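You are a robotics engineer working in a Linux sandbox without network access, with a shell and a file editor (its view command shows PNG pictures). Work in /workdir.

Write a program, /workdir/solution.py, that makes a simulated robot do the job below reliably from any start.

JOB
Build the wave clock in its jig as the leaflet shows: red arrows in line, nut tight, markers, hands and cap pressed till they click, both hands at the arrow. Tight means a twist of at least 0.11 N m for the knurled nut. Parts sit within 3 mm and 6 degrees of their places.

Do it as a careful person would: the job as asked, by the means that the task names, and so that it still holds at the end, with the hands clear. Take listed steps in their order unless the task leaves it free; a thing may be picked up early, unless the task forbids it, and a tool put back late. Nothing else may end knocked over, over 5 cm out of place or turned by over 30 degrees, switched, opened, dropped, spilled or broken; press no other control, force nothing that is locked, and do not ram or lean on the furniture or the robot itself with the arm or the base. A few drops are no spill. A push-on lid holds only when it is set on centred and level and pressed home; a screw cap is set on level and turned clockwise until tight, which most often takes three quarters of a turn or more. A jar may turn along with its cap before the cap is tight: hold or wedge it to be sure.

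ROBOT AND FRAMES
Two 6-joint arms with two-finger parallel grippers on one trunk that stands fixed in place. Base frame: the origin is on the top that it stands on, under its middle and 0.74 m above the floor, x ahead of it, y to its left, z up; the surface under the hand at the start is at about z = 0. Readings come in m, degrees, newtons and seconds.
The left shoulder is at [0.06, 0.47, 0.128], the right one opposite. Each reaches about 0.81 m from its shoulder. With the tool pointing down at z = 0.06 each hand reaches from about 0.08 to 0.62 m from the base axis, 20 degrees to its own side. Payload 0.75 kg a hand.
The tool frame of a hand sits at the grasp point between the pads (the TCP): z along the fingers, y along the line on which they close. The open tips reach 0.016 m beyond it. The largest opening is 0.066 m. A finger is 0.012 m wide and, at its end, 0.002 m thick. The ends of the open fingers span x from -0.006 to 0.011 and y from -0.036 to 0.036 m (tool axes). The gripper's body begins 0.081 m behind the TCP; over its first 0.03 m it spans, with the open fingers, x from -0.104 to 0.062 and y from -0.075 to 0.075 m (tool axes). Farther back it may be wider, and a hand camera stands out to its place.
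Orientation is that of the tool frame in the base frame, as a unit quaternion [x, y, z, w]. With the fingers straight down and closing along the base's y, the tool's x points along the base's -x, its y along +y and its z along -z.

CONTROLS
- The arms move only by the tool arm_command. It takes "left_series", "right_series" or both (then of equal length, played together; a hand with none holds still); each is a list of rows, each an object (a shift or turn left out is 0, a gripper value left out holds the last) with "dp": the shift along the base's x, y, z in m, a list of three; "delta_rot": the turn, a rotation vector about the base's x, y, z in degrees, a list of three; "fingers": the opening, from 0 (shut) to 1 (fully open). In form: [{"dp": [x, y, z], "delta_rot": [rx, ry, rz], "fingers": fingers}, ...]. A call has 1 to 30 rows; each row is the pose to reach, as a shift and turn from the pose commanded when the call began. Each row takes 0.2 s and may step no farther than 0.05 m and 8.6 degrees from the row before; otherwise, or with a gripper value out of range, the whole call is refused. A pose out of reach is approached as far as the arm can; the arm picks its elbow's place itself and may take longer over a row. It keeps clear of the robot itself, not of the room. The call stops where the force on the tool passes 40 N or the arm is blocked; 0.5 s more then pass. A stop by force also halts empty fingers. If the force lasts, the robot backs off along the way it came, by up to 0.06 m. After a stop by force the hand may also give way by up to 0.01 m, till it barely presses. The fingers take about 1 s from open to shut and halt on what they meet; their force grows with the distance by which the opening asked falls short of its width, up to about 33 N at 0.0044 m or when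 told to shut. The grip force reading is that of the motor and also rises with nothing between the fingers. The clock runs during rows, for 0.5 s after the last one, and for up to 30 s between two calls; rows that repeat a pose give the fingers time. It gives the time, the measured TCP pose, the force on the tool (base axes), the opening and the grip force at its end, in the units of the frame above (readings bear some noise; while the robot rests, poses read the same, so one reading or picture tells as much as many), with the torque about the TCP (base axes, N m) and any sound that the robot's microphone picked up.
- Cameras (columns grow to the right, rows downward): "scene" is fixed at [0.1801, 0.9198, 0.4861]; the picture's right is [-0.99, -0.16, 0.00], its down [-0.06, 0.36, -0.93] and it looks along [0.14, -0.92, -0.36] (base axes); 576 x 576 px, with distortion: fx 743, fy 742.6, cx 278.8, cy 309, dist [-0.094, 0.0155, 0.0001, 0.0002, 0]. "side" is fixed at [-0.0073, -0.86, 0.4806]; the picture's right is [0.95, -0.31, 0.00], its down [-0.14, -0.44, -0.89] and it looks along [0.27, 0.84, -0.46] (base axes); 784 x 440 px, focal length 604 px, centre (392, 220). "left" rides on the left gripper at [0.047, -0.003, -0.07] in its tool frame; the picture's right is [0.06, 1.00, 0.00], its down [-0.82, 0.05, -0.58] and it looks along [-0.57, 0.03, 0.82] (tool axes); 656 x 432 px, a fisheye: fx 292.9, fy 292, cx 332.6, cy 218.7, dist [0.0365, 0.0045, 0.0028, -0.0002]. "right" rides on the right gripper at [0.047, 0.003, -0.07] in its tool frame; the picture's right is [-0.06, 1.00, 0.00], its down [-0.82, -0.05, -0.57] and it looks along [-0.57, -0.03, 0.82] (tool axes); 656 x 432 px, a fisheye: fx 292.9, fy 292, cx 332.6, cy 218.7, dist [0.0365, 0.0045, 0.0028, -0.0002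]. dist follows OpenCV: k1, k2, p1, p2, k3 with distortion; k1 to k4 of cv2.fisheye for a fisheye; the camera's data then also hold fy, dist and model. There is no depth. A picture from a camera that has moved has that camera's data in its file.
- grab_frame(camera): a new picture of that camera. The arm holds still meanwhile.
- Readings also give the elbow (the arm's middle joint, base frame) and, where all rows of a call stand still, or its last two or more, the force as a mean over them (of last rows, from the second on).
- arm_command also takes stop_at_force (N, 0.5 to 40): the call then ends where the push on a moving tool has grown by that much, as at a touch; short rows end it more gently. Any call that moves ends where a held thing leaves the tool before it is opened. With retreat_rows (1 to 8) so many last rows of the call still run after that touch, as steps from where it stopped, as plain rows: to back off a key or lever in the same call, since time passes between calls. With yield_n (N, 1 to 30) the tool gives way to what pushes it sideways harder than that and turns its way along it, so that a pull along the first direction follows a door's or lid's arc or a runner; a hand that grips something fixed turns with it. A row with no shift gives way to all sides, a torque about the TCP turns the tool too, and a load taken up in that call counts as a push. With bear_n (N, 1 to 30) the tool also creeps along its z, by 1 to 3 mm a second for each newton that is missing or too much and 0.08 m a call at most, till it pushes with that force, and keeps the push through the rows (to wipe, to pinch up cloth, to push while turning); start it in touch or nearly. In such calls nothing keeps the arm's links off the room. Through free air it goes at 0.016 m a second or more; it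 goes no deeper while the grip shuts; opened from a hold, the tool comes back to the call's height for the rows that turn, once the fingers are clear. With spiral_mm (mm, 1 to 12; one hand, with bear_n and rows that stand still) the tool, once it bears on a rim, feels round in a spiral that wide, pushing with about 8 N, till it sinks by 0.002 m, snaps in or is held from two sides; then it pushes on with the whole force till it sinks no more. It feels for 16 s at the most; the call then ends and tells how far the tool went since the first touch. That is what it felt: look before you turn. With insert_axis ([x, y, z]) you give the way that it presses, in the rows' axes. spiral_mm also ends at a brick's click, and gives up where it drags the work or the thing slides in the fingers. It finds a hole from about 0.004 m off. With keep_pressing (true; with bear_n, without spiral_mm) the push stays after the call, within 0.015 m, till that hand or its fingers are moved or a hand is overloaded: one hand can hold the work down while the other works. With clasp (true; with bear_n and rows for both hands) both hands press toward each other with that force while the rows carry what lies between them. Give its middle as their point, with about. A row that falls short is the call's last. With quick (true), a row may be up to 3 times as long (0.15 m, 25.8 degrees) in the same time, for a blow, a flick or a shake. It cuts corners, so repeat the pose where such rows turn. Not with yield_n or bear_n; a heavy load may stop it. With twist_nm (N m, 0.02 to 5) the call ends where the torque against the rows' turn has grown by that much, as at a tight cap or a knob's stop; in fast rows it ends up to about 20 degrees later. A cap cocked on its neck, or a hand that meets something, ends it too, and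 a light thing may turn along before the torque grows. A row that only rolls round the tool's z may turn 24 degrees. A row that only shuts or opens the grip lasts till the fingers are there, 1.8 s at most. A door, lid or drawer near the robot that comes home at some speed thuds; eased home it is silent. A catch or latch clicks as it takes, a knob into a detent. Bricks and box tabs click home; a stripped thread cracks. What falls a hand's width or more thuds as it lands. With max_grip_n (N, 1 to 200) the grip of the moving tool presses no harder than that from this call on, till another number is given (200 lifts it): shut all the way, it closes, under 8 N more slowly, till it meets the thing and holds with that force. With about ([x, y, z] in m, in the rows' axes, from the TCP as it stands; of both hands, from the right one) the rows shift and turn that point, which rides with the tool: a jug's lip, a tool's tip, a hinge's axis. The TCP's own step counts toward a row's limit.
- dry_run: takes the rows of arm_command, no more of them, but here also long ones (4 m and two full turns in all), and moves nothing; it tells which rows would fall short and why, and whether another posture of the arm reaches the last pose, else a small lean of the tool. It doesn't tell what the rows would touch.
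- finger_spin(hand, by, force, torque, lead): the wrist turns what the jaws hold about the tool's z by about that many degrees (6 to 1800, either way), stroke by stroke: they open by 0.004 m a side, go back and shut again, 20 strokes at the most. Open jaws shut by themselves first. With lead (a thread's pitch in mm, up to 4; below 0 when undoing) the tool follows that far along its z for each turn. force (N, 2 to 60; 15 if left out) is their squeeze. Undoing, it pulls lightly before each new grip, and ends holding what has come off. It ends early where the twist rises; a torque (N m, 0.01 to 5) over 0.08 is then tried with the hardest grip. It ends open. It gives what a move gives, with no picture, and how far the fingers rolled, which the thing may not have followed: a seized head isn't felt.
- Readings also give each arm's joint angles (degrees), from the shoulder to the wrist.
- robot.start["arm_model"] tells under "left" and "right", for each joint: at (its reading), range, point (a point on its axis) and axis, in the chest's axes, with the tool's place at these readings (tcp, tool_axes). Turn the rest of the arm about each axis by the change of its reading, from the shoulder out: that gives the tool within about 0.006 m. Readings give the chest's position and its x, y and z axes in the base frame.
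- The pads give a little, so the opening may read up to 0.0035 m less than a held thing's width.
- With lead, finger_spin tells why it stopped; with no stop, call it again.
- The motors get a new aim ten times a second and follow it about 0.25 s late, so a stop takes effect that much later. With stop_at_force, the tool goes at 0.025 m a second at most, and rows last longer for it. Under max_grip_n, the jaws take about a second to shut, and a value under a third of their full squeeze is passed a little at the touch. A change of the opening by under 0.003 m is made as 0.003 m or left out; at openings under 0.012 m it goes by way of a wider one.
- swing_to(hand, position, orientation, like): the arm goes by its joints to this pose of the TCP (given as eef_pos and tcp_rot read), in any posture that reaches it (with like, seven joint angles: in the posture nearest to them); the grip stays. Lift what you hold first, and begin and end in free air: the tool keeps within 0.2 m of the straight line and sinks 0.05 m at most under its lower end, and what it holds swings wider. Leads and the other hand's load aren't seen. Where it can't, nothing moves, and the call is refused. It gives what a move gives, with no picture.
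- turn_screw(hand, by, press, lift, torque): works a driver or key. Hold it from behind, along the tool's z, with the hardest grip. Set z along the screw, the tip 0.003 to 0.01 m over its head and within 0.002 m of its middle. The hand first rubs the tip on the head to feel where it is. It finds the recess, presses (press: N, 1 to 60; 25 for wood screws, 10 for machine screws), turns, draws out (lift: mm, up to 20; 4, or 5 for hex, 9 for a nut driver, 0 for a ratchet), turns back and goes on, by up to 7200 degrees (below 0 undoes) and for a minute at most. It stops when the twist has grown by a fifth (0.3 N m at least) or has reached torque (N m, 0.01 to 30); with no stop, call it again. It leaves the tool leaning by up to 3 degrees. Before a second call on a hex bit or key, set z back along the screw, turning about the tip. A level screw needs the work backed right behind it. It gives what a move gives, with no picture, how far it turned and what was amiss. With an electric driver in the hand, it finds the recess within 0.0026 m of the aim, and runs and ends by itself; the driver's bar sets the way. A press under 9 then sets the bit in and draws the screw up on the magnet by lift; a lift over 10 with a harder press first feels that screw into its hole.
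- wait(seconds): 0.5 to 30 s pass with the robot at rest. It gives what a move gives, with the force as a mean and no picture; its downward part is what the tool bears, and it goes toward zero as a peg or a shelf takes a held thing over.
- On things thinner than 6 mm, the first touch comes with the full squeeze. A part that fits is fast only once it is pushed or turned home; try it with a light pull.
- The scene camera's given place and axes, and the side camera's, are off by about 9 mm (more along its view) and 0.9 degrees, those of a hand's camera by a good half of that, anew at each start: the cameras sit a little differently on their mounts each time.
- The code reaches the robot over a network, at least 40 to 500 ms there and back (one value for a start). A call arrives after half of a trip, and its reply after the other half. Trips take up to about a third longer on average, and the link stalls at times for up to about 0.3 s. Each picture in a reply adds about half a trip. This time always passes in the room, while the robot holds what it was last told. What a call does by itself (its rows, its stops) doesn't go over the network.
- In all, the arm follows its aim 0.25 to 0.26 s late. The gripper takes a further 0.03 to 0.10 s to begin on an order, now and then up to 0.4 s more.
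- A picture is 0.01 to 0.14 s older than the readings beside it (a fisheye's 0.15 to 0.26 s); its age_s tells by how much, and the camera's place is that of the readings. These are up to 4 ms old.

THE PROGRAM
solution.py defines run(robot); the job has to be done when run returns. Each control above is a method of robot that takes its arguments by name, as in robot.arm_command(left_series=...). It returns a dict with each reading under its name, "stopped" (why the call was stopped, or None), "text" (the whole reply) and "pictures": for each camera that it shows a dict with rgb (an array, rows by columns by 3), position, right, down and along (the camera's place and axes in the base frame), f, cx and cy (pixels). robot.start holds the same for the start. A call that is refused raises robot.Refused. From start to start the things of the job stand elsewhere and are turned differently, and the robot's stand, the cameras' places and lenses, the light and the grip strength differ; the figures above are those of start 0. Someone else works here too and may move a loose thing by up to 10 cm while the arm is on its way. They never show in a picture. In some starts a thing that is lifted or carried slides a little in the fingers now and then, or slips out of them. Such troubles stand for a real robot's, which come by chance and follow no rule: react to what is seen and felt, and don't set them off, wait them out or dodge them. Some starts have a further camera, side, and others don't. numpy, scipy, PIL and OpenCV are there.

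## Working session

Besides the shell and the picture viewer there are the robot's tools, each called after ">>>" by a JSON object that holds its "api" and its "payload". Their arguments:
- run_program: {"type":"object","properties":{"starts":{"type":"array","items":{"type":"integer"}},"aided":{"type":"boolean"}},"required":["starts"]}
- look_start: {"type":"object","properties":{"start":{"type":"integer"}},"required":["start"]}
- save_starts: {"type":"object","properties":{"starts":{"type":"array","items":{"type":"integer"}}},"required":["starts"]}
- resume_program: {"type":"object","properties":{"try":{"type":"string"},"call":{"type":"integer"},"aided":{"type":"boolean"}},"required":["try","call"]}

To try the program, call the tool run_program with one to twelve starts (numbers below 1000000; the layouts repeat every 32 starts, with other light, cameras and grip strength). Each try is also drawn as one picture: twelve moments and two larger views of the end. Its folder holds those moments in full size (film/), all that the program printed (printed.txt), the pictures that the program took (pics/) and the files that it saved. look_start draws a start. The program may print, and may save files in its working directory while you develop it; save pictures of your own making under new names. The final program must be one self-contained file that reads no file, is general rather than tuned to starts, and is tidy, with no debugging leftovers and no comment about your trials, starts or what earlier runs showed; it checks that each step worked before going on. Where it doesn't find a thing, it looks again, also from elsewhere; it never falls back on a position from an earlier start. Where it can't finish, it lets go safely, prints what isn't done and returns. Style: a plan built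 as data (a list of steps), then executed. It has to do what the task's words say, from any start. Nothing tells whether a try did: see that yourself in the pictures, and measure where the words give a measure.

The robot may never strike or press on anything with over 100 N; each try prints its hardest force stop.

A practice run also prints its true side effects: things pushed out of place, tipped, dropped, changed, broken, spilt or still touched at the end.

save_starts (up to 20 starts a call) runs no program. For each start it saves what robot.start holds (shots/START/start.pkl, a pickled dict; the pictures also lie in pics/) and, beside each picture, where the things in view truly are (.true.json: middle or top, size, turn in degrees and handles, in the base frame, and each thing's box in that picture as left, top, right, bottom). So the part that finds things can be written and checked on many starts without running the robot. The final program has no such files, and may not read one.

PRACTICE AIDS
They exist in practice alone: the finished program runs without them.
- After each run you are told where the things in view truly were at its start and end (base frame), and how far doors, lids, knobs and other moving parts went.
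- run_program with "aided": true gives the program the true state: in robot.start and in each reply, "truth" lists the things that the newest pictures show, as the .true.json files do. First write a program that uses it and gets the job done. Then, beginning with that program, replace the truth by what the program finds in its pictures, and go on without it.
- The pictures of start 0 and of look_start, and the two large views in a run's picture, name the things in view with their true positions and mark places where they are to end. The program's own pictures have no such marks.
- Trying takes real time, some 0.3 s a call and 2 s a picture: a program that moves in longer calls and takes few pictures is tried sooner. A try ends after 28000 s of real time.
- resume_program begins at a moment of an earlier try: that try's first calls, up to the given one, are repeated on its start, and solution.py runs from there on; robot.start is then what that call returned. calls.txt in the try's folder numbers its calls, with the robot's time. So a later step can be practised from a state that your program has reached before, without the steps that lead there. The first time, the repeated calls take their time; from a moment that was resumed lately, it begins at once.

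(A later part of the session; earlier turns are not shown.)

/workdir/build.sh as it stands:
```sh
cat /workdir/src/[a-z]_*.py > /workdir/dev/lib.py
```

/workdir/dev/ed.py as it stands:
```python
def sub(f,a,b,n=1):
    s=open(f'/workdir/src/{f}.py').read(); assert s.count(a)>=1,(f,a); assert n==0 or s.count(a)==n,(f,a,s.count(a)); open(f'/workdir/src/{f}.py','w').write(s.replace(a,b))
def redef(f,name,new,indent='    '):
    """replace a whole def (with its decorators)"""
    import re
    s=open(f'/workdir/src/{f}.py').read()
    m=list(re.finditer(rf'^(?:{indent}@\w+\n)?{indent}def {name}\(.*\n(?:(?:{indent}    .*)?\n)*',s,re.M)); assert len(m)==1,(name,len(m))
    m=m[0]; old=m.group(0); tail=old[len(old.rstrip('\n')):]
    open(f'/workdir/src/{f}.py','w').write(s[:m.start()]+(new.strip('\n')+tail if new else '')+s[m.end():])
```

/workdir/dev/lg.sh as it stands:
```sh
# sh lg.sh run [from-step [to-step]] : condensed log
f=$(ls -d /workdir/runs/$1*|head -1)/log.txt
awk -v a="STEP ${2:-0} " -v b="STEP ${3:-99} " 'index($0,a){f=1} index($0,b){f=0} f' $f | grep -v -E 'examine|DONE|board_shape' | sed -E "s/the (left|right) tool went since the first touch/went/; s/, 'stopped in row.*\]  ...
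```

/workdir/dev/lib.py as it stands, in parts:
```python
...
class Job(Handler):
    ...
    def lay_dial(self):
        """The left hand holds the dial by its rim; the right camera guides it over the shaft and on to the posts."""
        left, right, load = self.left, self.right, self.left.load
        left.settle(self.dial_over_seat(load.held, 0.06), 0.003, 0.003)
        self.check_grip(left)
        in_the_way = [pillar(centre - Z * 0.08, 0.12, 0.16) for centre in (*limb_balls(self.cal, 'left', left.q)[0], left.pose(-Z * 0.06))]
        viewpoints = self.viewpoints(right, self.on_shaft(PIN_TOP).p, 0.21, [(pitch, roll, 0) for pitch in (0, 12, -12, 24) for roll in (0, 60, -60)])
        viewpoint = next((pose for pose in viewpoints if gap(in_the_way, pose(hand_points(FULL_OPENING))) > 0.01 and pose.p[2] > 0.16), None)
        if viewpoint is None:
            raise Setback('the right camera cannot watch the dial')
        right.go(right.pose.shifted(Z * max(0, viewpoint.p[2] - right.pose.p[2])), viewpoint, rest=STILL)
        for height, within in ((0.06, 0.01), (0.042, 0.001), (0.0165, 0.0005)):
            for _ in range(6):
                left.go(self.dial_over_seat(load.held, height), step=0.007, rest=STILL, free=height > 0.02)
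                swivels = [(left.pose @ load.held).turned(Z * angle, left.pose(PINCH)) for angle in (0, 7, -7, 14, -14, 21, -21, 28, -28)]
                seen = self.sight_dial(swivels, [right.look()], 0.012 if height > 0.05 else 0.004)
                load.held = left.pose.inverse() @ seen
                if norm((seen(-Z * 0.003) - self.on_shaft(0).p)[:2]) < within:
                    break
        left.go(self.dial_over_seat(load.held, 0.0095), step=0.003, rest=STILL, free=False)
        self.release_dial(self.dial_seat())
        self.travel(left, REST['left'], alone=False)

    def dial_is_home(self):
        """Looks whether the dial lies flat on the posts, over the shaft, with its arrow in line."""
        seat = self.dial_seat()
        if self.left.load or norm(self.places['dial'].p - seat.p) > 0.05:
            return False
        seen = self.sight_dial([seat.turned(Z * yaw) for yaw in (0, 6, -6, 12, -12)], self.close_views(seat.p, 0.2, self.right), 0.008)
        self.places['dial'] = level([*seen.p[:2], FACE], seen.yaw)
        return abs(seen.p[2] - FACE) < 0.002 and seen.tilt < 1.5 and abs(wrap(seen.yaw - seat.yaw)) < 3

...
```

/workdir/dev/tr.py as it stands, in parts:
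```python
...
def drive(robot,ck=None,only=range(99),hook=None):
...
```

```bash
cd /workdir/dev; cat > e4.py <<'E'
from ed import *
sub('k_job', "for angle in (0, 7, -7, 14, -14, 21, -21, 28, -28)]", "for angle in sorted(range(-28, 29, 4), key=abs)]")
sub('k_job', "for yaw in (0, 6, -6, 12, -12)]", "for yaw in sorted(range(-12, 13, 4), key=abs)]")
E
python3 e4.py; sh ../build.sh; cat endv.py; python3 endv.py 045; for d in ../runs/04[025]_*; do echo -n "$(basename $d) "; grep -E "fit sight_dial" $d/log.txt | tail -1 | sed -E 's/.*(yaw[-0-9.]+).*/\1/' | tr '\n' ' '; awk '/STEP 12 /{f=1} /STEP 13 /{f=0} f' $d/log.txt | grep -E "refit dial|see " | sed -E 's/.*refit dial_shape.*(yaw[-0-9.]+).*/\1/; s/.*see .*(jig yaw [-0-9.]+).*/\1/' | tr '\n' ' '; echo; done
```

```text
# last check pictures of runs: python endv.py prefix...
from sf import *
ims=[];lab=[]
for d in sorted(sum((glob.glob(f'/workdir/runs/{p}*') for p in sys.argv[1:]),[])):
    try: F=pickle.load(open(d+'/fits.pkl','rb'))[0]
    except Exception: continue
    S=[f for f in F if f[1]=='check_clock']
    if not S: continue
    c,side,cam,w=S[-1][4][0]; p=pic(d,c,side); u=cam.project(S[-1][3].pose.p*[1,1,0]+Z*.055).round().astype(int)
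    im=cv2.copyMakeBorder(p.rgb,200,200,200,200,cv2.BORDER_CONSTANT)[u[1]+40:u[1]+360,u[0]+40:u[0]+360]
    ims.append(np.ascontiguousarray(im)); lab.append(d.split('/')[-1])
sheet(ims,cols=4,labels=lab)
040_start34 yaw0.2 yaw0.2 yaw-1.2 jig yaw 0.2 
040_start35 
040_start36 yaw-0.0 yaw0.2 yaw1.8 jig yaw 0.1 
040_start38 
040_start45 
040_start48 
040_start51 yaw0.3 yaw0.3 yaw0.2 jig yaw 0.3 
040_start60 yaw0.1 yaw0.2 yaw-1.1 jig yaw 0.3 
042_start32 yaw0.3 yaw0.3 yaw-1.3 jig yaw 0.6 
042_start33 yaw-0.0 yaw0.1 yaw1.5 jig yaw -0.1 
042_start43 yaw-0.3 yaw-0.4 yaw-1.5 jig yaw -0.1 
042_start50 yaw0.2 yaw0.2 yaw0.3 jig yaw 0.1 
042_start57 yaw-1.0 yaw-0.9 yaw0.8 jig yaw -0.7 
042_start58 yaw-0.1 yaw-0.3 yaw-1.0 jig yaw -0.1 
042_start59 yaw0.3 yaw0.3 yaw-0.7 jig yaw 0.4 
042_start67 yaw-0.1 yaw-0.0 yaw-1.3 jig yaw -0.0 
042_start77 yaw0.2 yaw0.1 yaw-0.0 jig yaw 0.2 
042_start93 yaw-0.2 yaw-0.1 yaw1.0 jig yaw -0.4 
045_start130 yaw-1.5 yaw-1.4 yaw-0.5 jig yaw 0.2 
045_start132 yaw-1.4 yaw-1.4 yaw0.0 yaw1.9 jig yaw -0.1 
045_start134 yaw-1.2 yaw-1.2 yaw-1.1 jig yaw -0.1 
045_start138 yaw-1.2 yaw-1.1 yaw-1.2 jig yaw 0.2 
045_start140 yaw-1.5 yaw-1.4 yaw-2.2 jig yaw -0.1 
045_start144 yaw-1.1 yaw-1.2 yaw-0.6 jig yaw 0.8 
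045_start147 yaw-1.3 yaw-1.3 yaw-2.0 jig yaw 0.2 
045_start149 yaw-1.0 yaw-0.9 yaw1.3 jig yaw 0.4 
045_start150 yaw-1.2 yaw-1.2 yaw-2.5 jig yaw 0.2 
045_start151 yaw-2.1 yaw-2.0 yaw-2.2 jig yaw -0.5 
045_start152 yaw-1.9 yaw-1.9 yaw-2.8 jig yaw 0.0 
045_start155 yaw-1.3 yaw-1.3 yaw0.8 jig yaw 0.4 
```

```bash
cd /workdir/dev; grep -n "copyreg\|__reduce__" *.py | head -3; cat > ../solution.py <<'E'
import sys
sys.path.insert(0, '/workdir/dev')
import tr
def run(robot):
    tr.drive(robot, '/workdir/runs/045_start149/ck_18.pkl', only=range(19, 21))
E
sed -n '556,558p' ../runs/045_start149/calls.txt | cut -c1-150
```

```text
dv.py:31:import copyreg
dv.py:33:copyreg.pickle(Kind,lambda k:(kind_by,(k.name,)))
556 1472.5 s arm_command
557 1476.5 s arm_command
558 1476.8 s grab_frame
```

>>> {"api": "resume_program", "payload": {"try": "045_start149", "call": 556}}

```text
start 149: the program ran to its end; ended at 1709 s after 101 calls; force stops 0; side effects: none; picture: runs/046_start149/film.png
truly, at the start (base frame, m): clock movement middle [0.515, -0.426, 0.027], turned 108.0 degrees; poured clock dial middle [0.261, 0.246, 0.043], turned -94.0 degrees; rubber washer middle [0.456, -0.115, 0.018], turned -99.0 degrees; brass washer middle [0.447, -0.175, 0.017], turned -99.0 degrees; knurled nut middle [0.437, -0.234, 0.019], turned -99.0 degrees; large hour marker middle [0.139, 0.001, 0.008], turned 88.0 degrees; large hour marker middle [0.163, -0.058, 0.008], turned 36.0 degrees; large hour marker middle [0.177, -0.146, 0.008], turned -180.0 degrees; large hour marker middle [0.255, -0.277, 0.008], turned -15.0 degrees; small hour marker middle [0.281, -0.087, 0.008], turned 101.0 degrees; small hour marker middle [0.292, -0.17, 0.014], turned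 -90.0 degrees; small hour marker middle [0.292, -0.21, 0.014], turned -90.0 degrees; small hour marker middle [0.292, -0.25, 0.014], turned -90.0 degrees; small hour marker middle [0.375, -0.079, 0.006], turned -117.0 degrees; small hour marker middle [0.332, -0.17, 0.014], turned -90.0 degrees; small hour marker middle [0.332, -0.21, 0.014], turned -90.0 degrees
truly, at the end (base frame, m): clock movement middle [0.36, 0.049, 0.057], turned -90.0 degrees; poured clock dial middle [0.349, 0.049, 0.052], turned -88.0 degrees; rubber washer middle [0.349, 0.05, 0.048], turned -53.0 degrees; brass washer middle [0.349, 0.049, 0.056], turned -50.0 degrees; knurled nut middle [0.349, 0.049, 0.059], turned -59.0 degrees; large hour marker middle [0.253, 0.046, 0.057], turned 105.0 degrees; large hour marker middle [0.445, 0.053, 0.057], turned 69.0 degrees; large hour marker middle [0.353, -0.047, 0.057], turned 168.0 degrees; large hour marker middle [0.345, 0.145, 0.057], turned -152.0 degrees; small hour marker middle [0.434, 0.004, 0.057], turned 89.0 degrees; small hour marker middle [0.304, -0.036, 0.057], turned -73.0 degrees; small hour marker middle [0.292, -0.21, 0.014], turned -90.0 degrees; small hour marker middle [0.292, -0.25, 0.014], turned -90.0 degrees; small hour marker middle [0.268, -0.002, 0.057], turned 2.0 degrees; small hour marker middle [0.4, -0.032, 0.057], turned -88.0 degrees; small hour marker middle [0.332, -0.21, 0.014], turned -90.0 degrees
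#578 Setback: the small marker did not lie as it seemed to.
#606 Setback: the small marker is no longer where it was seen.
all done, call 653
```

```bash
cd /workdir/dev; W=190 sh lg.sh 046_start149 19 | head -80; grep grab_frame ../runs/046_start149/calls.txt | awk '{printf "%s ", $1}' | tail -c 300
```

```text
#556 STEP 19 clicked in at 4
#560 plan_move small [252.3 -132.2 12.0] yaw0.0 tilt0.0 right lean 0/0 depth 3.5 to dial [302.1 -35.4 55.0] yaw61.2 tilt0.0 q [ 59. 17. 107. 2. 57. -4.] [60. 33. 71. 2. 77. -4.]
#562 fit take small d [-0.9 0.2 0.0] [-0. -0. -0.] sup 0.48/29 -> [251.4 -132.0 12.0] yaw0.0 tilt0.0
#573 fit measure_load small d [0.0 0.1 -1.1] [-0. 0.3 0. ] sup 0.37/14 -> [0.0 0.1 -1.1]
#575 let_go [115.4 -73.9 6.4] yaw75.0 tilt0.1 miss [0.4 1.0 0.1]
#578 PRINT Setback: the small did not lie as it seemed to.
#578 RECOVER
#584 plan_move small [291.3 -170.8 12.0] yaw-0.0 tilt0.0 right lean 0/0 depth 3.5 to dial [302.1 -35.4 55.0] yaw61.2 tilt0.0 q [ 51. 16. 109. 2. 56. 3.] [60. 33. 71. 2. 77. -4.]
#586 fit take small d [0.1 -0.1 -0.0] [ 0. -0. -0.] sup 1.00/60 -> [291.4 -170.8 12.0] yaw-0.0 tilt0.0
#589 take w 0.0115
#591 fit measure_load small d [0.2 -0.0 0.2] [-0. 0.1 -0. ] sup 0.89/25 -> [0.2 -0.0 0.2]
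#591 fit refit dial_shape d [-0.0 0.1 0.3] [ 0.1 -0. 0. ] sup 0.70/26 -> [348.5 49.0 55.3] yaw1.2 tilt0.1
#595 peck [0.1 -0.8 1.7] [ 0. -0.1 0.1] F [-1.9 -1.8 2.4] w 0.0115
#596 NOTE right None ['heard: snap'] at [303.6 -33.4 72.8] w 0.0115
#596 push12 [0.1 -0.6 0.5] [ 0.2 -0.2 0.1] F [ 0.1 -0.7 12.1] w 0.0115
#597 push3 [0.2 -0.5 0.6] [ 0. -0.1 0.1] F [-3.4 -5.9 -3.1] w 0.0115
#597 let_go [302.3 -35.8 55.6] yaw61.3 tilt0.1 miss [0.2 -0.5 0.6]
#600 STEP 20 clicked in at 5
#604 plan_move small [112.6 -76.4 6.6] yaw-66.0 tilt90.0 dial NONE
#604 plan_move small [112.6 -76.4 6.6] yaw-66.0 tilt90.0 right lean 45/45 depth 2.5 to rack [251.3 -170.5 13.5] yaw29.7 tilt0.0 q [ 64. 11. 135. 91. 34. -132.] [ 48. 40. 80. 15. 104. 14.]
#606 fit take small d [0.3 -0.8 -0.0] [0. 0. 0.2] sup 0.09/6 -> [112.9 -77.1 6.6] yaw-65.9 tilt90.0
#606 PRINT Setback: the small is no longer where it was seen.
#606 RECOVER
#616 plan_move small [129.7 -129.5 6.6] yaw162.0 tilt90.0 dial NONE
#616 plan_move small [129.7 -129.5 6.6] yaw162.0 tilt90.0 right lean 45/45 depth 2.5 to rack [251.3 -170.5 13.5] yaw29.7 tilt0.0 q [ 60. 3. 148. 106. 31. -143.] [ 48. 40. 80. 15. 104. 14.]
#618 fit take small d [-0.2 0.5 0.0] [ 0. -0. -1.] sup 0.76/51 -> [129.4 -129.1 6.6] yaw161.0 tilt90.0
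#621 take w 0.0115
#624 fit measure_load small d [0.1 -0.0 0.1] [-0. -0.1 -0. ] sup 0.63/19 -> [0.1 -0.0 0.1]
#629 let_go [252.4 -169.2 14.0] yaw29.7 tilt0.3 miss [0.6 0.8 0.5]
#636 plan_move small [253.0 -170.4 11.9] yaw-0.0 tilt0.0 right lean 0/0 depth 3.5 to dial [266.1 -0.8 55.0] yaw61.2 tilt0.0 q [ 56. 12. 114. 2. 55. -7.] [65. 36. 66. 2. 79. 1.]
#638 fit take small d [0.2 0.6 0.0] [-0. 0. -0.] sup 1.00/59 -> [253.3 -169.8 11.9] yaw-0.0 tilt0.0
#642 take w 0.0115
#644 fit measure_load small d [0.0 -0.0 -0.4] [ 0. -0. -0.] sup 0.93/26 -> [0.0 -0.0 -0.4]
#644 fit refit dial_shape d [0.2 -0.7 0.3] [ 0.1 -0. 0. ] sup 0.61/34 -> [348.7 48.3 55.3] yaw1.2 tilt0.1
#648 peck [0.3 -1.2 1.5] [-0.2 0.1 -0. ] F [0.5 1.4 0.7] w 0.0115
#649 NOTE right None ['heard: snap'] at [267.8 -0.1 71.6] w 0.0115
#649 push12 [0.1 -1.1 -0.4] [0. 0. 0.] F [-2.6 -3.4 8. ] w 0.0115
#650 push3 [0.5 -1.7 -0.3] [-0.2 0. -0. ] F [-2.5 -6.8 -2.2] w 0.0115
#650 let_go [266.8 -3.3 54.7] yaw61.1 tilt0.2 miss [0.5 -1.7 -0.3]
162 165 167 169 172 180 190 192 195 203 205 207 218 220 222 224 226 233 254 256 258 263 277 279 374 376 379 381 384 394 407 409 411 417 429 431 434 443 459 461 464 473 480 482 485 495 512 514 516 525 539 541 543 548 558 560 562 573 582 584 586 591 602 604 606 610 612 614 616 618 624 634 636 638 644 
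```

```bash
cd /workdir; cat build.sh; cat src/a_geometry.py src/c_calibration.py src/g_room.py; sed -n '200,230p' src/h_bench.py
```

```text
cat /workdir/src/[a-z]_*.py > /workdir/dev/lib.py
"""Builds the wave clock in its jig.

The hand cameras first calibrate both arms on the jig, the trays and the dial. The leaflet's steps
are then drawn up as a list and carried out one by one, each checked by sight before the next.
Lengths are in metres and angles in degrees unless a name or a comment says otherwise.
"""
import itertools
import re
from contextlib import suppress
from dataclasses import dataclass
from functools import lru_cache, partial

import cv2
import numpy as np
from scipy import ndimage
from scipy.spatial.transform import Rotation

# ---------------------------------------------------------------- geometry

MM = 0.001
X, Y, Z = np.eye(3)
DOWN = np.diag([-1.0, 1.0, -1.0])


def turn(vector):
    """Rotation matrix of a rotation vector."""
    return cv2.Rodrigues(np.radians(np.asarray(vector, float)))[0]


def turn_of(matrix):
    """Rotation vector of a rotation matrix."""
    return Rotation.from_matrix(matrix).as_rotvec(degrees=True)


def norm(v):
    return np.linalg.norm(v, axis=-1)


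def unit(v):
    v = np.asarray(v, float)
    return v / (norm(v)[..., None] + 1e-12)


def wrap(angle, period=360.0):
    return (angle + period / 2) % period - period / 2


def bearing(v):
    return float(np.degrees(np.arctan2(v[1], v[0])))


def heading(angle):
    a = np.radians(angle)
    return np.stack([np.cos(a), np.sin(a), np.zeros_like(a)], -1)


def angle_between(a, b):
    return float(np.degrees(np.arccos(np.clip(unit(a) @ unit(b), -1, 1))))


def attitude(yaw, pitch=0.0, roll=0.0):
    """Tool axes: fingers down, swung forward by pitch towards the bearing yaw, rolled about themselves."""
    return turn(Z * yaw) @ turn(-Y * pitch) @ DOWN @ turn(Z * roll)


class Pose:
    """A rigid placement: origin p and axes R."""

    def __init__(self, p=(0, 0, 0), R=np.eye(3)):
        self.p, self.R = np.array(p, float), np.array(R, float)

    def __matmul__(self, other):
        return Pose(self.p + self.R @ other.p, self.R @ other.R)

    def __call__(self, points):
        return np.asarray(points, float) @ self.R.T + self.p

    def inverse(self):
        return Pose(-self.R.T @ self.p, self.R.T)

    def shifted(self, by):
        return Pose(self.p + by, self.R)

    def turned(self, vector, about=None):
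        about, R = self.p if about is None else about, turn(vector)
        return Pose(about + R @ (self.p - about), R @ self.R)

    def towards(self, other, part):
        return Pose(self.p + (other.p - self.p) * part, turn(turn_of(other.R @ self.R.T) * part) @ self.R)

    @property
    def yaw(self):
        return bearing(self.R[:, 0])

    @property
    def tilt(self):
        return angle_between(self.R[:, 2], Z)


def level(p, yaw=0.0):
    return Pose(p, turn(Z * yaw))


# ---------------------------------------------------------------- the arms' linkage

SIDES = ('left', 'right')
SENSE = {'left': -1.0, 'right': 1.0}
SHOULDER = {'left': np.array([0.06, 0.47, 0.128]), 'right': np.array([0.06, -0.47, 0.128])}
LINKS = np.array([[0, 0, 0], [0.06, 0, 0.3], [0, 0, 0.3], [0, 0, 0], [0, 0, 0], [0, 0, 0.2]])


def forward(side, q, base=None):
    """The tool's pose at joint angles q, with a point on each joint's axis and that axis."""
    base = base or Pose(SHOULDER[side])
    p, R, points, axes = base.p, base.R, [], []
    for axis, angle, link in zip((Z * SENSE[side], Y, Y, Z * SENSE[side], Y, Z * SENSE[side]), q, LINKS):
        points.append(p)
        axes.append(R @ axis)
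        R = R @ turn(axis * angle)
        p = p + R @ link
    return Pose(p, R), np.array(points), np.array(axes)


def inverse(side, tool, base=None, wrist_down=True):
    """Joint angles for a tool pose (elbow up, wrist bent down or up), or None beyond the arm's length."""
    tool = (base or Pose(SHOULDER[side])).inverse() @ tool
    wrist = tool.p - LINKS[5, 2] * tool.R[:, 2]
    upper, fore, crook = norm(LINKS[1]), norm(LINKS[2]), np.arctan2(LINKS[1, 0], LINKS[1, 2])
    cosine = (wrist @ wrist - upper ** 2 - fore ** 2) / (2 * upper * fore)
    if abs(cosine) >= 1:
        return None
    bend = np.arccos(cosine)
    lean = np.arctan2(norm(wrist[:2]), wrist[2]) - np.arctan2(fore * np.sin(bend), upper + fore * cosine)
    q = np.degrees([np.arctan2(wrist[1], wrist[0]), lean - crook, bend + crook])
    M = (turn(Z * q[0]) @ turn(Y * (q[1] + q[2]))).T @ tool.R
    hand = np.degrees([np.arctan2(M[1, 2], M[0, 2]), np.arccos(np.clip(M[2, 2], -1, 1)), np.arctan2(M[2, 1], -M[2, 0])])
    if not wrist_down:
        hand = wrap(hand * [1, -1, 1] + [180, 0, 180])
    return np.r_[q, hand] * [SENSE[side], 1, 1, SENSE[side], 1, SENSE[side]]


def slides(directions):
    """Twists (motion of the origin, turn in radians) per millimetre along these directions."""
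    return np.c_[directions * MM, np.zeros_like(directions)]


def hinges(points, axes):
    """Twists per degree about these axes."""
    return np.radians(np.c_[np.cross(points, axes), axes])


# ---------------------------------------------------------------- calibration

@dataclass
class Edges:
    """Points on a thing's edges (in its own frame), where a picture shows them, and how many were looked for."""
    points: np.ndarray
    pixels: np.ndarray
    normals: np.ndarray
    sought: int
    scatter: float


class Calibration:
    """One least-squares estimate of both arms' errors and of the landmarks' places. Its unknowns are in mm and degrees."""
    SHAKE = np.array([0.12, 0.12, 0.12, 0.04, 0.04, 0.04])

    def __init__(self):
        self.x, self.sigma, self.covariance = np.zeros(0), np.zeros(0), np.zeros((0, 0))
        self.blocks, self.homes, self.shapes, self.pictures = {}, {}, {}, []
        for side in SIDES:
            self.add_block(side + ' arm', [7, 7, 2, 0.5, 0.5, 1, 0.7, 0.7, 2.5, 2.5, 2.5])
            self.add_block(side + ' mount', [3.5, 3.5, 3.5, 0.4, 0.4, 0.4])
            self.add_block(side + ' lens', [0.15, 0.4, 0.4])

    def add_block(self, name, sigma):
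        self.blocks[name] = np.arange(len(sigma)) + len(self.x)
        self.x, self.sigma = np.r_[self.x, np.zeros(len(sigma))], np.r_[self.sigma, sigma]
        self.covariance = np.pad(self.covariance, (0, len(sigma))) + np.diag(np.r_[0 * self.x[:-len(sigma)], np.square(sigma)])

    def add_landmark(self, name, shape, home):
        """Enters a thing that stands level, at a known height, somewhere near its home pose."""
        self.homes[name], self.shapes[name] = home, shape
        self.add_block(name, [30, 30, 0.01, 0.002, 0.002, 8])

    def landmark(self, name):
        x = self.x[self.blocks[name]]
        return self.homes[name].turned(x[3:]).shifted(x[:3] * MM)

    def base(self, side):
        x = self.x[self.blocks[side + ' arm']]
        return Pose(SHOULDER[side] + x[:3] * MM, turn([x[3], x[4], 0]))

    def zeros(self, side):
        return self.x[self.blocks[side + ' arm']][5:]

    def mount(self, side):
        x = self.x[self.blocks[side + ' mount']]
        return MOUNT[side].turned(x[3:]).shifted(x[:3] * MM)

    def tool(self, side, q):
        """Where the tool truly is when the joints read q."""
        return forward(side, q + self.zeros(side), self.base(side))[0]

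    def joints(self, side, tool, wrist_down=True):
        """What the joints read when the tool truly has this pose."""
        q = inverse(side, tool, self.base(side), wrist_down)
        return None if q is None else q - self.zeros(side)

    def camera(self, picture):
        x, lens = self.x[self.blocks[picture.side + ' lens']], picture.lens
        pose = self.tool(picture.side, picture.q) @ self.mount(picture.side)
        return Camera(pose, lens.focal * (1 + x[0] / 100), lens.centre + x[1:], lens.dist)

    def place(self, picture, landmark):
        return self.tool(picture.side, picture.q) if landmark == 'fingers' else self.landmark(landmark)

    def shape(self, picture, landmark):
        return partial(finger_shape, picture.width) if landmark == 'fingers' else self.shapes[landmark]

    def linearise(self, picture, landmark, edges):
        """Residuals in pixels, their derivatives by all unknowns, and by a shake of the hand."""
        side, camera, place = picture.side, self.camera(picture), self.place(picture, landmark)
        tool, points, axes = forward(side, picture.q + self.zeros(side), self.base(side))
        world = place(edges.points)
        pixels, slope = camera.project(world), camera.slope(world, edges.normals)
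        wrench = np.c_[slope, np.cross(world, slope)]
        J, shake = np.zeros((len(world), len(self.x))), np.zeros((len(world), 6))
        J[:, self.blocks[side + ' mount']] = -wrench @ np.vstack([slides(tool.R.T), hinges(camera.p, tool.R.T)]).T
        J[:, self.blocks[side + ' lens']] = np.c_[((pixels - camera.centre) * edges.normals).sum(1) / 100, edges.normals]
        if landmark != 'fingers':
            J[:, self.blocks[side + ' arm']] = -wrench @ np.vstack([slides(np.eye(3)), hinges(points[0], np.eye(3)[:2]), hinges(points, axes)]).T
            J[:, self.blocks[landmark]] = wrench @ np.vstack([slides(np.eye(3)), hinges(place.p, np.eye(3))]).T
            shake = wrench @ np.vstack([slides(np.eye(3)), hinges(camera.p, np.eye(3))]).T * self.SHAKE
        return ((pixels - edges.pixels) * edges.normals).sum(1), J, shake

    def spread(self, picture, landmark):
        """The present uncertainty, in pixels, of where a picture shows a landmark's edges."""
        place, camera = self.place(picture, landmark), self.camera(picture)
        outline = joined(outline for outline, _ in shown_sets(self.shape(picture, landmark), place, picture, camera))
        if len(outline.points) < 8:
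            return 0.0
        J = self.linearise(picture, landmark, Edges(outline.points, *outline.placed(place).seen_by(camera), 0, 1))[1]
        return float(np.sqrt(np.percentile(((J @ self.covariance) * J).sum(1), 90)))

    def set_up(self, picture):
        """A picture's share of the normal equations, with outliers weighed down and the shake eliminated."""
        parts = [np.column_stack(self.linearise(picture, name, edges)) / edges.scatter for name, edges in picture.sightings.items() if len(edges.points)]
        if not parts:
            picture.equations = None
            return
        rows = np.vstack(parts)
        rows /= np.sqrt(1 + (rows[:, :1] / 1.5) ** 2)
        used = np.flatnonzero(np.abs(rows[:, 1:-6]).max(0))
        main, shake = np.c_[rows[:, 0], rows[:, 1 + used]], rows[:, -6:]
        mixed = shake.T @ main
        normal = main.T @ main - mixed.T @ np.linalg.solve(shake.T @ shake + np.eye(6), mixed)
        picture.equations = used, normal[1:, 1:], normal[1:, 1:] @ self.x[used] - normal[1:, 0]

    def solve(self, pictures, rounds=2):
        for _ in range(rounds):
            for picture in pictures:
                self.set_up(picture)
            A, b = np.diag(self.sigma ** -2.0), np.zeros(len(self.x))
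            for used, share, pull in (p.equations for p in self.pictures if p.equations):
                A[np.ix_(used, used)] += share
                b[used] += pull
            self.covariance = np.linalg.inv(A)
            self.x = self.covariance @ b

    def absorb(self, picture, landmarks, reach=None):
        """Finds the landmarks' edges in a picture, searching ever more narrowly, and takes them into the estimate."""
        if picture not in self.pictures:
            self.pictures.append(picture)
        reach = float(np.clip(reach or 3 * max(self.spread(picture, name) for name in landmarks), 4, 40))
        while True:
            for name in landmarks:
                picture.sightings[name] = shape_edges(self.shape(picture, name), self.place(picture, name), picture, self.camera(picture), max(reach, 2))
            self.solve([picture])
            if reach < 2:
                return
            reach *= 0.6



# ---------------------------------------------------------------- keeping clear

class Solid:
    """A box or a drum, given by the pose of its foot's middle and its size."""

    def __init__(self, foot, length, breadth, height):
        self.foot, self.round = foot, breadth is None
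        self.half = np.array([length, breadth or length, height]) / 2

    def distance(self, points):
        v = np.abs((points - self.foot.p) @ self.foot.R - Z * self.half)
        if self.round:
            v = np.c_[np.hypot(v[:, 0], v[:, 1]), 0 * v[:, 0], v[:, 2]]
        v = v - self.half
        return norm(np.maximum(v, 0)) + np.minimum(v.max(1), 0)


def pillar(foot, diameter, height):
    return Solid(Pose(foot), diameter, None, height)


def lattice(low, high, spacing):
    """Points on the edges and faces of a box given in millimetres."""
    ticks = [np.linspace(a, b, int(np.ceil((b - a) / spacing)) + 1) for a, b in zip(low, high)]
    points = np.stack(np.meshgrid(*ticks), -1).reshape(-1, 3)
    return points[((points == low) | (points == high)).any(1)]


# Cross-sections of a finger in millimetres: z, then its x range and its y range from the pad's plane.
FINGER_SECTIONS = np.array([[-78, -28, 38, 7, 30], [-58, -28, 38, 7, 30], [-38, -21, 26, 4, 25], [-10.4, -10.8, 13.8, 0, 13.2], [15.6, -1.4, 8.6, 0, 2]])
FINGER_SKIN = np.vstack([lattice([x0, y0, z], [x1, y1, z], 4 + (16 - z) / 5) for z in (15.6, 12, 8, 3, -3, -10, -18, -27, -38, -50, -64)
                         for x0, x1, y0, y1 in [[np.interp(z, FINGER_SECTIONS[:, 0], column) for column in FINGER_SECTIONS.T[1:]]]])
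HAND_SKIN = MM * np.vstack([lattice([-20, -75, -105], [30, 75, -78], 18), lattice([-115, -22, -145], [-20, 22, -93], 24), lattice([30, -18, -98], [62, 18, -72], 18)])
TRUNK_FOOT = pillar([0, 0, 0], 0.106, 0.045)
TRUNK = [pillar([0, 0, 0.045], 0.09, 0.025), Solid(Pose([0, 0, 0], turn(-Y * 8)), 0.075, None, 0.9)]
PEDESTALS = [pillar(SHOULDER[side] * [1, 1, 0], diameter, height) for side in SIDES for diameter, height in ((0.21, 0.03), (0.16, 0.16))]
# The robot does not let its hands come nearer to its shoulders than this.
KEEP_OUT = [pillar(SHOULDER[side] * [1, 1, 0], 0.208, 0.2) for side in SIDES]


def hand_points(opening):
    return np.vstack([finger_points(FINGER_SKIN, opening, 1), finger_points(FINGER_SKIN, opening, -1), HAND_SKIN])


def limb_balls(cal, side, q):
    """Centres and radii of balls that cover an arm from above its shoulder to its hand."""
    tool, points, _ = forward(side, q + cal.zeros(side), cal.base(side))
    stretches = ((points[1], points[2], np.linspace(0.6, 1, 4)), (points[2], points[3], np.linspace(0.1, 1, 9)), (points[3], tool.p, np.linspace(0.15, 0.4, 3)))
    centres = np.vstack([a + np.outer(parts, b - a) for a, b, parts in stretches])
    return centres, np.full(len(centres), 0.042)


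def gap(solids, points, radii=0.0):
    """The least distance from points, or balls, to the solids."""
    middle = points.mean(0)
    reach, least = norm(points - middle).max() + np.max(radii), 1.0
    for distance, solid in sorted(((solid.distance(middle[None])[0], solid) for solid in solids), key=lambda pair: pair[0]):
        if distance - reach < least:
            least = min(least, (solid.distance(points) - radii).min())
    return least

    def calibrate_left(self):
        """Finds the dial and the jig, and calibrates the left arm on them."""
        self.add_landmark('dial')
        self.tour(self.left, self.places['dial'].p, 5)
        self.add_landmark('jig')
        self.find_leaflet()
        self.tour(self.left, self.places['jig'].p + Z * 0.02, 6)
        self.find_leaflet()

    def calibrate_right(self):
        """Finds the tray and the rack, and calibrates the right arm on them and on the jig."""
        self.add_landmark('tray')
        self.add_landmark('rack')
        self.tour(self.right, (self.places['rack'].p + self.places['tray'].p) / 2, 5, list(BOARDS))
        self.tour(self.right, self.places['rack'].p, 2)
        self.tour(self.right, self.places['jig'].p + Z * 0.02, 5)
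        self.absorb(self.scenes())
        self.find_leaflet()
        self.stand = pillar(self.places['dial'].p * [1, 1, 0], STAND_SIZE, STAND_HEIGHT)
```

```bash
cd /workdir; cat src/d_landmarks.py; python3 -m pyflakes dev/lib.py 2>&1 | head; grep -n -i -E "trial|start [0-9]|debug|todo|earlier run|open\(|pickle|truth" dev/lib.py; diff <(cat tmp/solution_043.py) dev/lib.py
```

```text
# ---------------------------------------------------------------- the jig, the trays and the dial

JIG_RADIUS, JIG_FLOOR, TAB_END, TAB_HALF = 0.1147, 0.006, 0.1497, 0.0247
POCKET_INNER, POCKET_OUTER, POCKET_FLOOR, POCKET_TOP = 0.0288, 0.035, 0.030, 0.036
POSTS, POST_TOP = 0.1 * heading(-15.0 + 60 * np.arange(6)), 0.049
BOARDS = {'rack': (0.1596, 0.1196, 0.012), 'tray': (0.2494, 0.0994, 0.008)}
RACK_HOLES = np.array([[x, y, 0.012] for x in (-0.06, -0.02, 0.02, 0.06) for y in (-0.04, 0, 0.04)])
BARS = [([x, -0.025, 0], 0.008, 0.034) for x in (-0.09, -0.03, 0.03)] + [([x, 0.025, 0], 0.07, 0.008) for x in (-0.075, 0.05)]
BAR_TOP, LEAFLET_LENGTH = 0.016, 0.42
DIAL_RADIUS, DIAL_THICKNESS, HOLE_RING, STAND_HEIGHT = 0.110, 0.006, 0.09625, 0.040
HOURS = range(1, 13)


def dial_hole(hour):
    """An hour's hole in the dial's frame, whose origin is the middle of the face and whose x is the arrow."""
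    return HOLE_RING * heading(-30.0 * hour)


def hole_radius(hour):
    return 0.00325 if hour % 3 else 0.00425


# A shape gives a thing's edges as seen from an eye (both in its own frame), each with the sort of step it shows.

def finger_shape(width, eye):
    return [(finger_outline(width), 'dark')]


def dial_shape(eye, hours=HOURS, centre=True, marked=()):
    """The dial's rim, the holes of these hours, the hole in its centre, and the small markers at the marked hours."""
    rim = circle([0, 0, 0], DIAL_RADIUS, 120)
    holes = [circle(dial_hole(hour), hole_radius(hour), 12) for hour in hours] + [circle([0, 0, 0], 0.00433, 12)] * centre
    for hour in marked:
        top, foot = (circle(dial_hole(hour) + Z * z, 0.0064, 16) for z in (0.0098, 0.0002))
        holes += [top[top.facing(eye) < 0], foot[foot.facing(eye) > 0]]
    return [(rim[rim.facing(eye) < 0], 'rim'), (joined(holes), 'hole')]


def slab_shape(top, thickness, eye):
    side_seen = top.facing(eye) * thickness / norm(top.points - eye)
    return [(top[side_seen <= 0.001], 'board'), (top[side_seen > 0.001], 'crease')]


def board_shape(name, eye):
    length, breadth, thickness = BOARDS[name]
    return slab_shape(polygon(rectangle(length, breadth), thickness, 0.006), thickness, eye)


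def jig_shape(eye, turned=True, pocket=True):
    """The jig's base; with turned also its tab, and with pocket the walls that take the movement."""
    top, walls = circle([0, 0, JIG_FLOOR], JIG_RADIUS, 120), []
    if turned:
        tab = [(JIG_RADIUS, -TAB_HALF), (TAB_END, -TAB_HALF), (TAB_END, TAB_HALF), (JIG_RADIUS, TAB_HALF)]
        top = top[top.points[:, 0] < JIG_RADIUS * 0.965] + polygon(tab, JIG_FLOOR, 0.006, False)
    if turned and pocket:
        outer, inner = (polygon([(w, 0.014), (w, w), (-w, w), (-w, -w), (w, -w), (w, -0.014)], POCKET_TOP, 0.006, False) for w in (POCKET_OUTER, POCKET_INNER))
        walls = outer + inner.flipped()
        walls = [(walls[walls.facing(eye) < 0], 'wall')]
    return slab_shape(top, JIG_FLOOR, eye) + walls


def shown_sets(shape, place, picture, camera):
    for outline, sort in shape(place.inverse()(camera.p)):
        points = place(outline.points)
        shown = (sample(picture.layer('clear'), camera.project(points)) > 0.99) & (norm(points - camera.p) < 0.55)
        yield (outline if sort == 'dark' else outline[shown]), sort


def shape_edges(shape, place, picture, camera, reach):
    """Looks for a shape's edges within reach pixels of where they are expected."""
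    light, bench, wood, clear = (picture.layer(name) for name in ('light', 'bench', 'wood', 'clear'))
    coarse, found, shown = reach > 5, [(np.zeros((0, 3)), np.zeros((0, 2)), np.zeros((0, 2)))], 0
    for outline, sort in shown_sets(shape, place, picture, camera):
        if len(outline.points) == 0 or (coarse and sort in ('hole', 'wall')):
            continue
        pixels, normals = outline.placed(place).seen_by(camera)
        if sort in ('board', 'crease'):
            image, least = (bench - wood, 0.1) if coarse else (-picture.layer('warmth'), 0.01)
        elif sort == 'rim':
            image, least = (bench + wood, 0.1) if coarse else (-light, 0.015)
        else:
            image, least = (picture.layer('shade'), 0.02) if coarse else (light, 0.008)
        offset, rise = strongest_rise(image, pixels, normals, reach)
        pixels = pixels + normals * offset[:, None]
        inner, outer = pixels - 3.5 * normals, pixels + 3.5 * normals
        good = rise > least
        if sort == 'dark':
            good &= sample(light, inner) < 0.3 * sample(light, outer)
        else:
            good &= np.minimum(sample(clear, inner), sample(clear, outer)) > 0.99
        if sort == 'board' or (sort == 'crease' and coarse):
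            good &= np.minimum(sample(wood, inner), sample(bench, outer)) > 0.5
        elif sort == 'crease':
            good &= np.minimum(sample(wood, inner), sample(wood, pixels + 3 * normals)) > 0.5
        elif sort == 'rim':
            good &= sample(wood, inner) < 0.5
        elif sort == 'hole':
            good &= sample(light, pixels - 2 * normals) < 0.6 * sample(light, outer)
        found.append((outline.points[good], pixels[good], normals[good]))
        shown += len(good)
    return Edges(*map(np.concatenate, zip(*found)), shown, max(0.4, reach / 5))


def top_view(cal, pictures, image_of, z, step=0.004):
    """The mean of a layer over pictures, laid out on the level z; with the places of its cells."""
    cells = np.stack(np.meshgrid(np.arange(-0.1, 0.8, step), np.arange(-0.6, 0.6, step), [z], indexing='ij'), -1)[:, :, 0]
    total, count = np.zeros(cells.shape[:2], np.float32), np.zeros(cells.shape[:2], np.float32)
    for picture in pictures:
        camera = cal.camera(picture)
        pixels = camera.project(cells)
        clear = sample(picture.layer('clear'), pixels) * (unit(camera.p - cells)[..., 2] > 0.5)
        total += clear * sample(image_of(picture), pixels)
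        count += clear
    return total / np.maximum(count, 1), cells


def spot_landmark(cal, pictures, name, allowed):
    """The rough pose at which a landmark best fits the pictures, among the cells that are allowed; and how well, from 0 to 1."""
    grid = np.stack(np.meshgrid(*[np.arange(-56, 57) * 0.004] * 2, [0], indexing='ij'), -1)[:, :, 0]
    if name in ('dial', 'leaflet'):
        view, cells = top_view(cal, pictures, lambda p: (1 - p.layer('wood')) * (p.layer('light') > 0.04) - 2 * p.layer('bench'), STAND_HEIGHT * (name == 'dial'))
    else:
        view, cells = top_view(cal, pictures, lambda p: p.layer('wood') - p.layer('bench'), 0.01)
    best = (-1, None)
    for yaw in {'dial': [0], 'jig': [0], 'leaflet': range(-24, 25, 3)}.get(name, range(-134, -45, 4)):
        x, y, _ = level([0, 0, 0], yaw).inverse()(grid).transpose(2, 0, 1)
        if name in BOARDS:
            outside = np.maximum(np.abs(x) - BOARDS[name][0] / 2, np.abs(y) - BOARDS[name][1] / 2)
        elif name == 'leaflet':
            outside = np.where(x < 0.03, np.maximum(-x, np.abs(y) - LEAFLET_LENGTH / 2), 1)
        else:
            outside = np.hypot(x, y) - (DIAL_RADIUS if name == 'dial' else JIG_RADIUS)
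        inner, ring = outside < 0, (outside > 0) & (outside < 0.016)
        score = cv2.filter2D(view, -1, (inner / inner.sum() - 0.7 * ring / ring.sum()).astype(np.float32), borderType=cv2.BORDER_CONSTANT) / 1.7
        at = np.unravel_index(np.where(allowed(cells), score, -9).argmax(), score.shape)
        if score[at] > best[0]:
            best = score[at], level(cells[at] * [1, 1, 0] + Z * (name == 'dial') * (STAND_HEIGHT + DIAL_THICKNESS), yaw)
    return best[1], best[0]


def spot_arrow(cal, pictures, centre, radius):
    """The bearing, from a centre, of the red arrow that lies about radius away on the centre's level."""
    angles, radii = np.arange(0, 360, 1.0), radius + np.linspace(-0.012, 0.012, 13)
    cells = centre + heading(angles)[:, None] * radii[:, None]
    votes = np.zeros(len(angles))
    for picture in pictures:
        red, blue = sample(picture.layer('hue'), cal.camera(picture).project(cells)).transpose(2, 0, 1)
        votes += ((red > 1.5) & (red - blue > 1.5)).sum(1)
    votes = ndimage.gaussian_filter1d(votes, 3, mode='wrap')
    return wrap(angles[votes.argmax()]) if votes.max() > 1 else None
python3.13: No module named pyflakes
703c703
<         self.doubt = 1.0
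---
>         self.doubt, self.dead_ends = 1.0, []
796a797,798
>             if not self.reply['stopped']:
>                 self.dead_ends.append(self.pose)
1018a1021,1022
> # The robot does not let its hands come nearer to its shoulders than this.
> KEEP_OUT = [pillar(SHOULDER[side] * [1, 1, 0], 0.208, 0.2) for side in SIDES]
1118c1122
<         """How far an arm with its tool at this pose stays from the tall things and from itself; negative if it cannot get there."""
---
>         """How far an arm with its tool at this pose stays from the tall things, itself and where it once fell short; negative if out of reach."""
1125c1129,1130
<         return min(gap(tall, hand), gap(tall + [TABLE], centres[3:], radii[3:]), norm(hand[:, None] - upper_arm).min() - 0.045)
---
>         barred = [norm(np.maximum(pose.p - end.p, [-1, -1, 0])) + norm(turn_of(pose.R @ end.R.T)) / 1000 - 0.01 for end in arm.dead_ends]
>         return min(gap(tall + KEEP_OUT, hand), gap(tall + [TABLE], centres[3:], radii[3:]), norm(hand[:, None] - upper_arm).min() - 0.045, *barred)
1135c1140
<             if first is None or last is None:
---
>             if first is None or not in_range(last) or (start.p[2] < height and not in_range(first)):
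1142c1147
<             if None in ways or not in_range(last) or not arm.reaches(goal):
---
>             if None in ways or not arm.reaches(goal):
1373c1378,1380
<         if kind is CAP:
---
>         if kind is not CAP and not known:
>             starts[2:] = sorted(starts[2:], key=lambda start: -likeness(kind, start, views))[:5]
>         if kind is CAP or max((score for score, _ in results), default=0) < 0.8:
1375,1376d1381
<         elif max((score for score, _ in results), default=0) < 0.8:
<             results += [tried(start, 0) for start in starts[:2] + sorted(starts[2:], key=lambda start: -likeness(kind, start, views))[:5]]
1653c1658,1659
<         if not self.grip(arm, kind, 0.0 if load.final else 0.006):
---
>         askew = self.grip(arm, kind)
>         if not -0.005 < askew < 0.006 * (kind in RELEASE_TILTS):
1659,1662c1665,1673
< 
<     def grip(self, arm, kind, askew):
<         """Shuts the fingers, anew if they stay wider than the part by more than askew; tells whether they hold it."""
<         for _ in range(3):
---
>         if askew > 0 and load.base != 'table':
>             self.lay_aside(arm)
>             raise Setback(f'the {kind.name} did not lie as it seemed to')
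> 
>     def grip(self, arm, kind):
>         """Shuts the fingers, anew if they stay wider than the part; gives by how much they are wider in the end."""
>         for number in range(3):
>             if number:
>                 arm.fingers(min(FULL_OPENING, arm.width + 0.005), 4)
1664,1667c1675,1677
<             if arm.width < kind.width + askew:
<                 return arm.width > kind.width - 0.005
<             arm.fingers(min(FULL_OPENING, arm.width + 0.005), 4)
<         return False
---
>             if arm.width < kind.width:
>                 break
>         return arm.width - kind.width
1840c1850
< DIAL_LEAN = 6.5
---
> DIAL_LEAN, POCKET_PLAY = 6.5, 1.4
1948a1959,1962
>     def dial_seat(self):
>         """Where the dial is laid: a little clockwise of the arrow, since the nut will turn the movement that way by its play in the pocket."""
>         return self.on_shaft(FACE).turned(-Z * POCKET_PLAY)
> 
1951,1952c1965,1967
<         tool = self.on_shaft(FACE) @ held.inverse()
<         return tool.turned(np.cross(Z, unit(tool.R[:, 2])) * DIAL_LEAN, self.on_shaft(FACE).p).shifted(Z * height)
---
>         seat = self.dial_seat()
>         tool = seat @ held.inverse()
>         return tool.turned(np.cross(Z, unit(tool.R[:, 2])) * DIAL_LEAN, seat.p).shifted(Z * height)
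2085c2100
<                 swivels = [(left.pose @ load.held).turned(Z * angle, left.pose(PINCH)) for angle in (0, 7, -7, 14, -14, 21, -21, 28, -28)]
---
>                 swivels = [(left.pose @ load.held).turned(Z * angle, left.pose(PINCH)) for angle in sorted(range(-28, 29, 4), key=abs)]
2091c2106
<         self.release_dial(self.on_shaft(FACE))
---
>         self.release_dial(self.dial_seat())
2096c2111
<         seat = self.on_shaft(FACE)
---
>         seat = self.dial_seat()
2099c2114
<         seen = self.sight_dial([seat.turned(Z * yaw) for yaw in (0, 6, -6, 12, -12)], self.close_views(seat.p, 0.2, self.right), 0.008)
---
>         seen = self.sight_dial([seat.turned(Z * yaw) for yaw in sorted(range(-12, 13, 4), key=abs)], self.close_views(seat.p, 0.2, self.right), 0.008)
```

```bash
cd /workdir; sh build.sh; cp dev/lib.py solution.py; cp dev/lib.py tmp/solution_047.py; cp -r src tmp/src_ctx14; python3 -c "import solution; print('ok')"; wc -l solution.py
```

```text
ok
2388 solution.py
```

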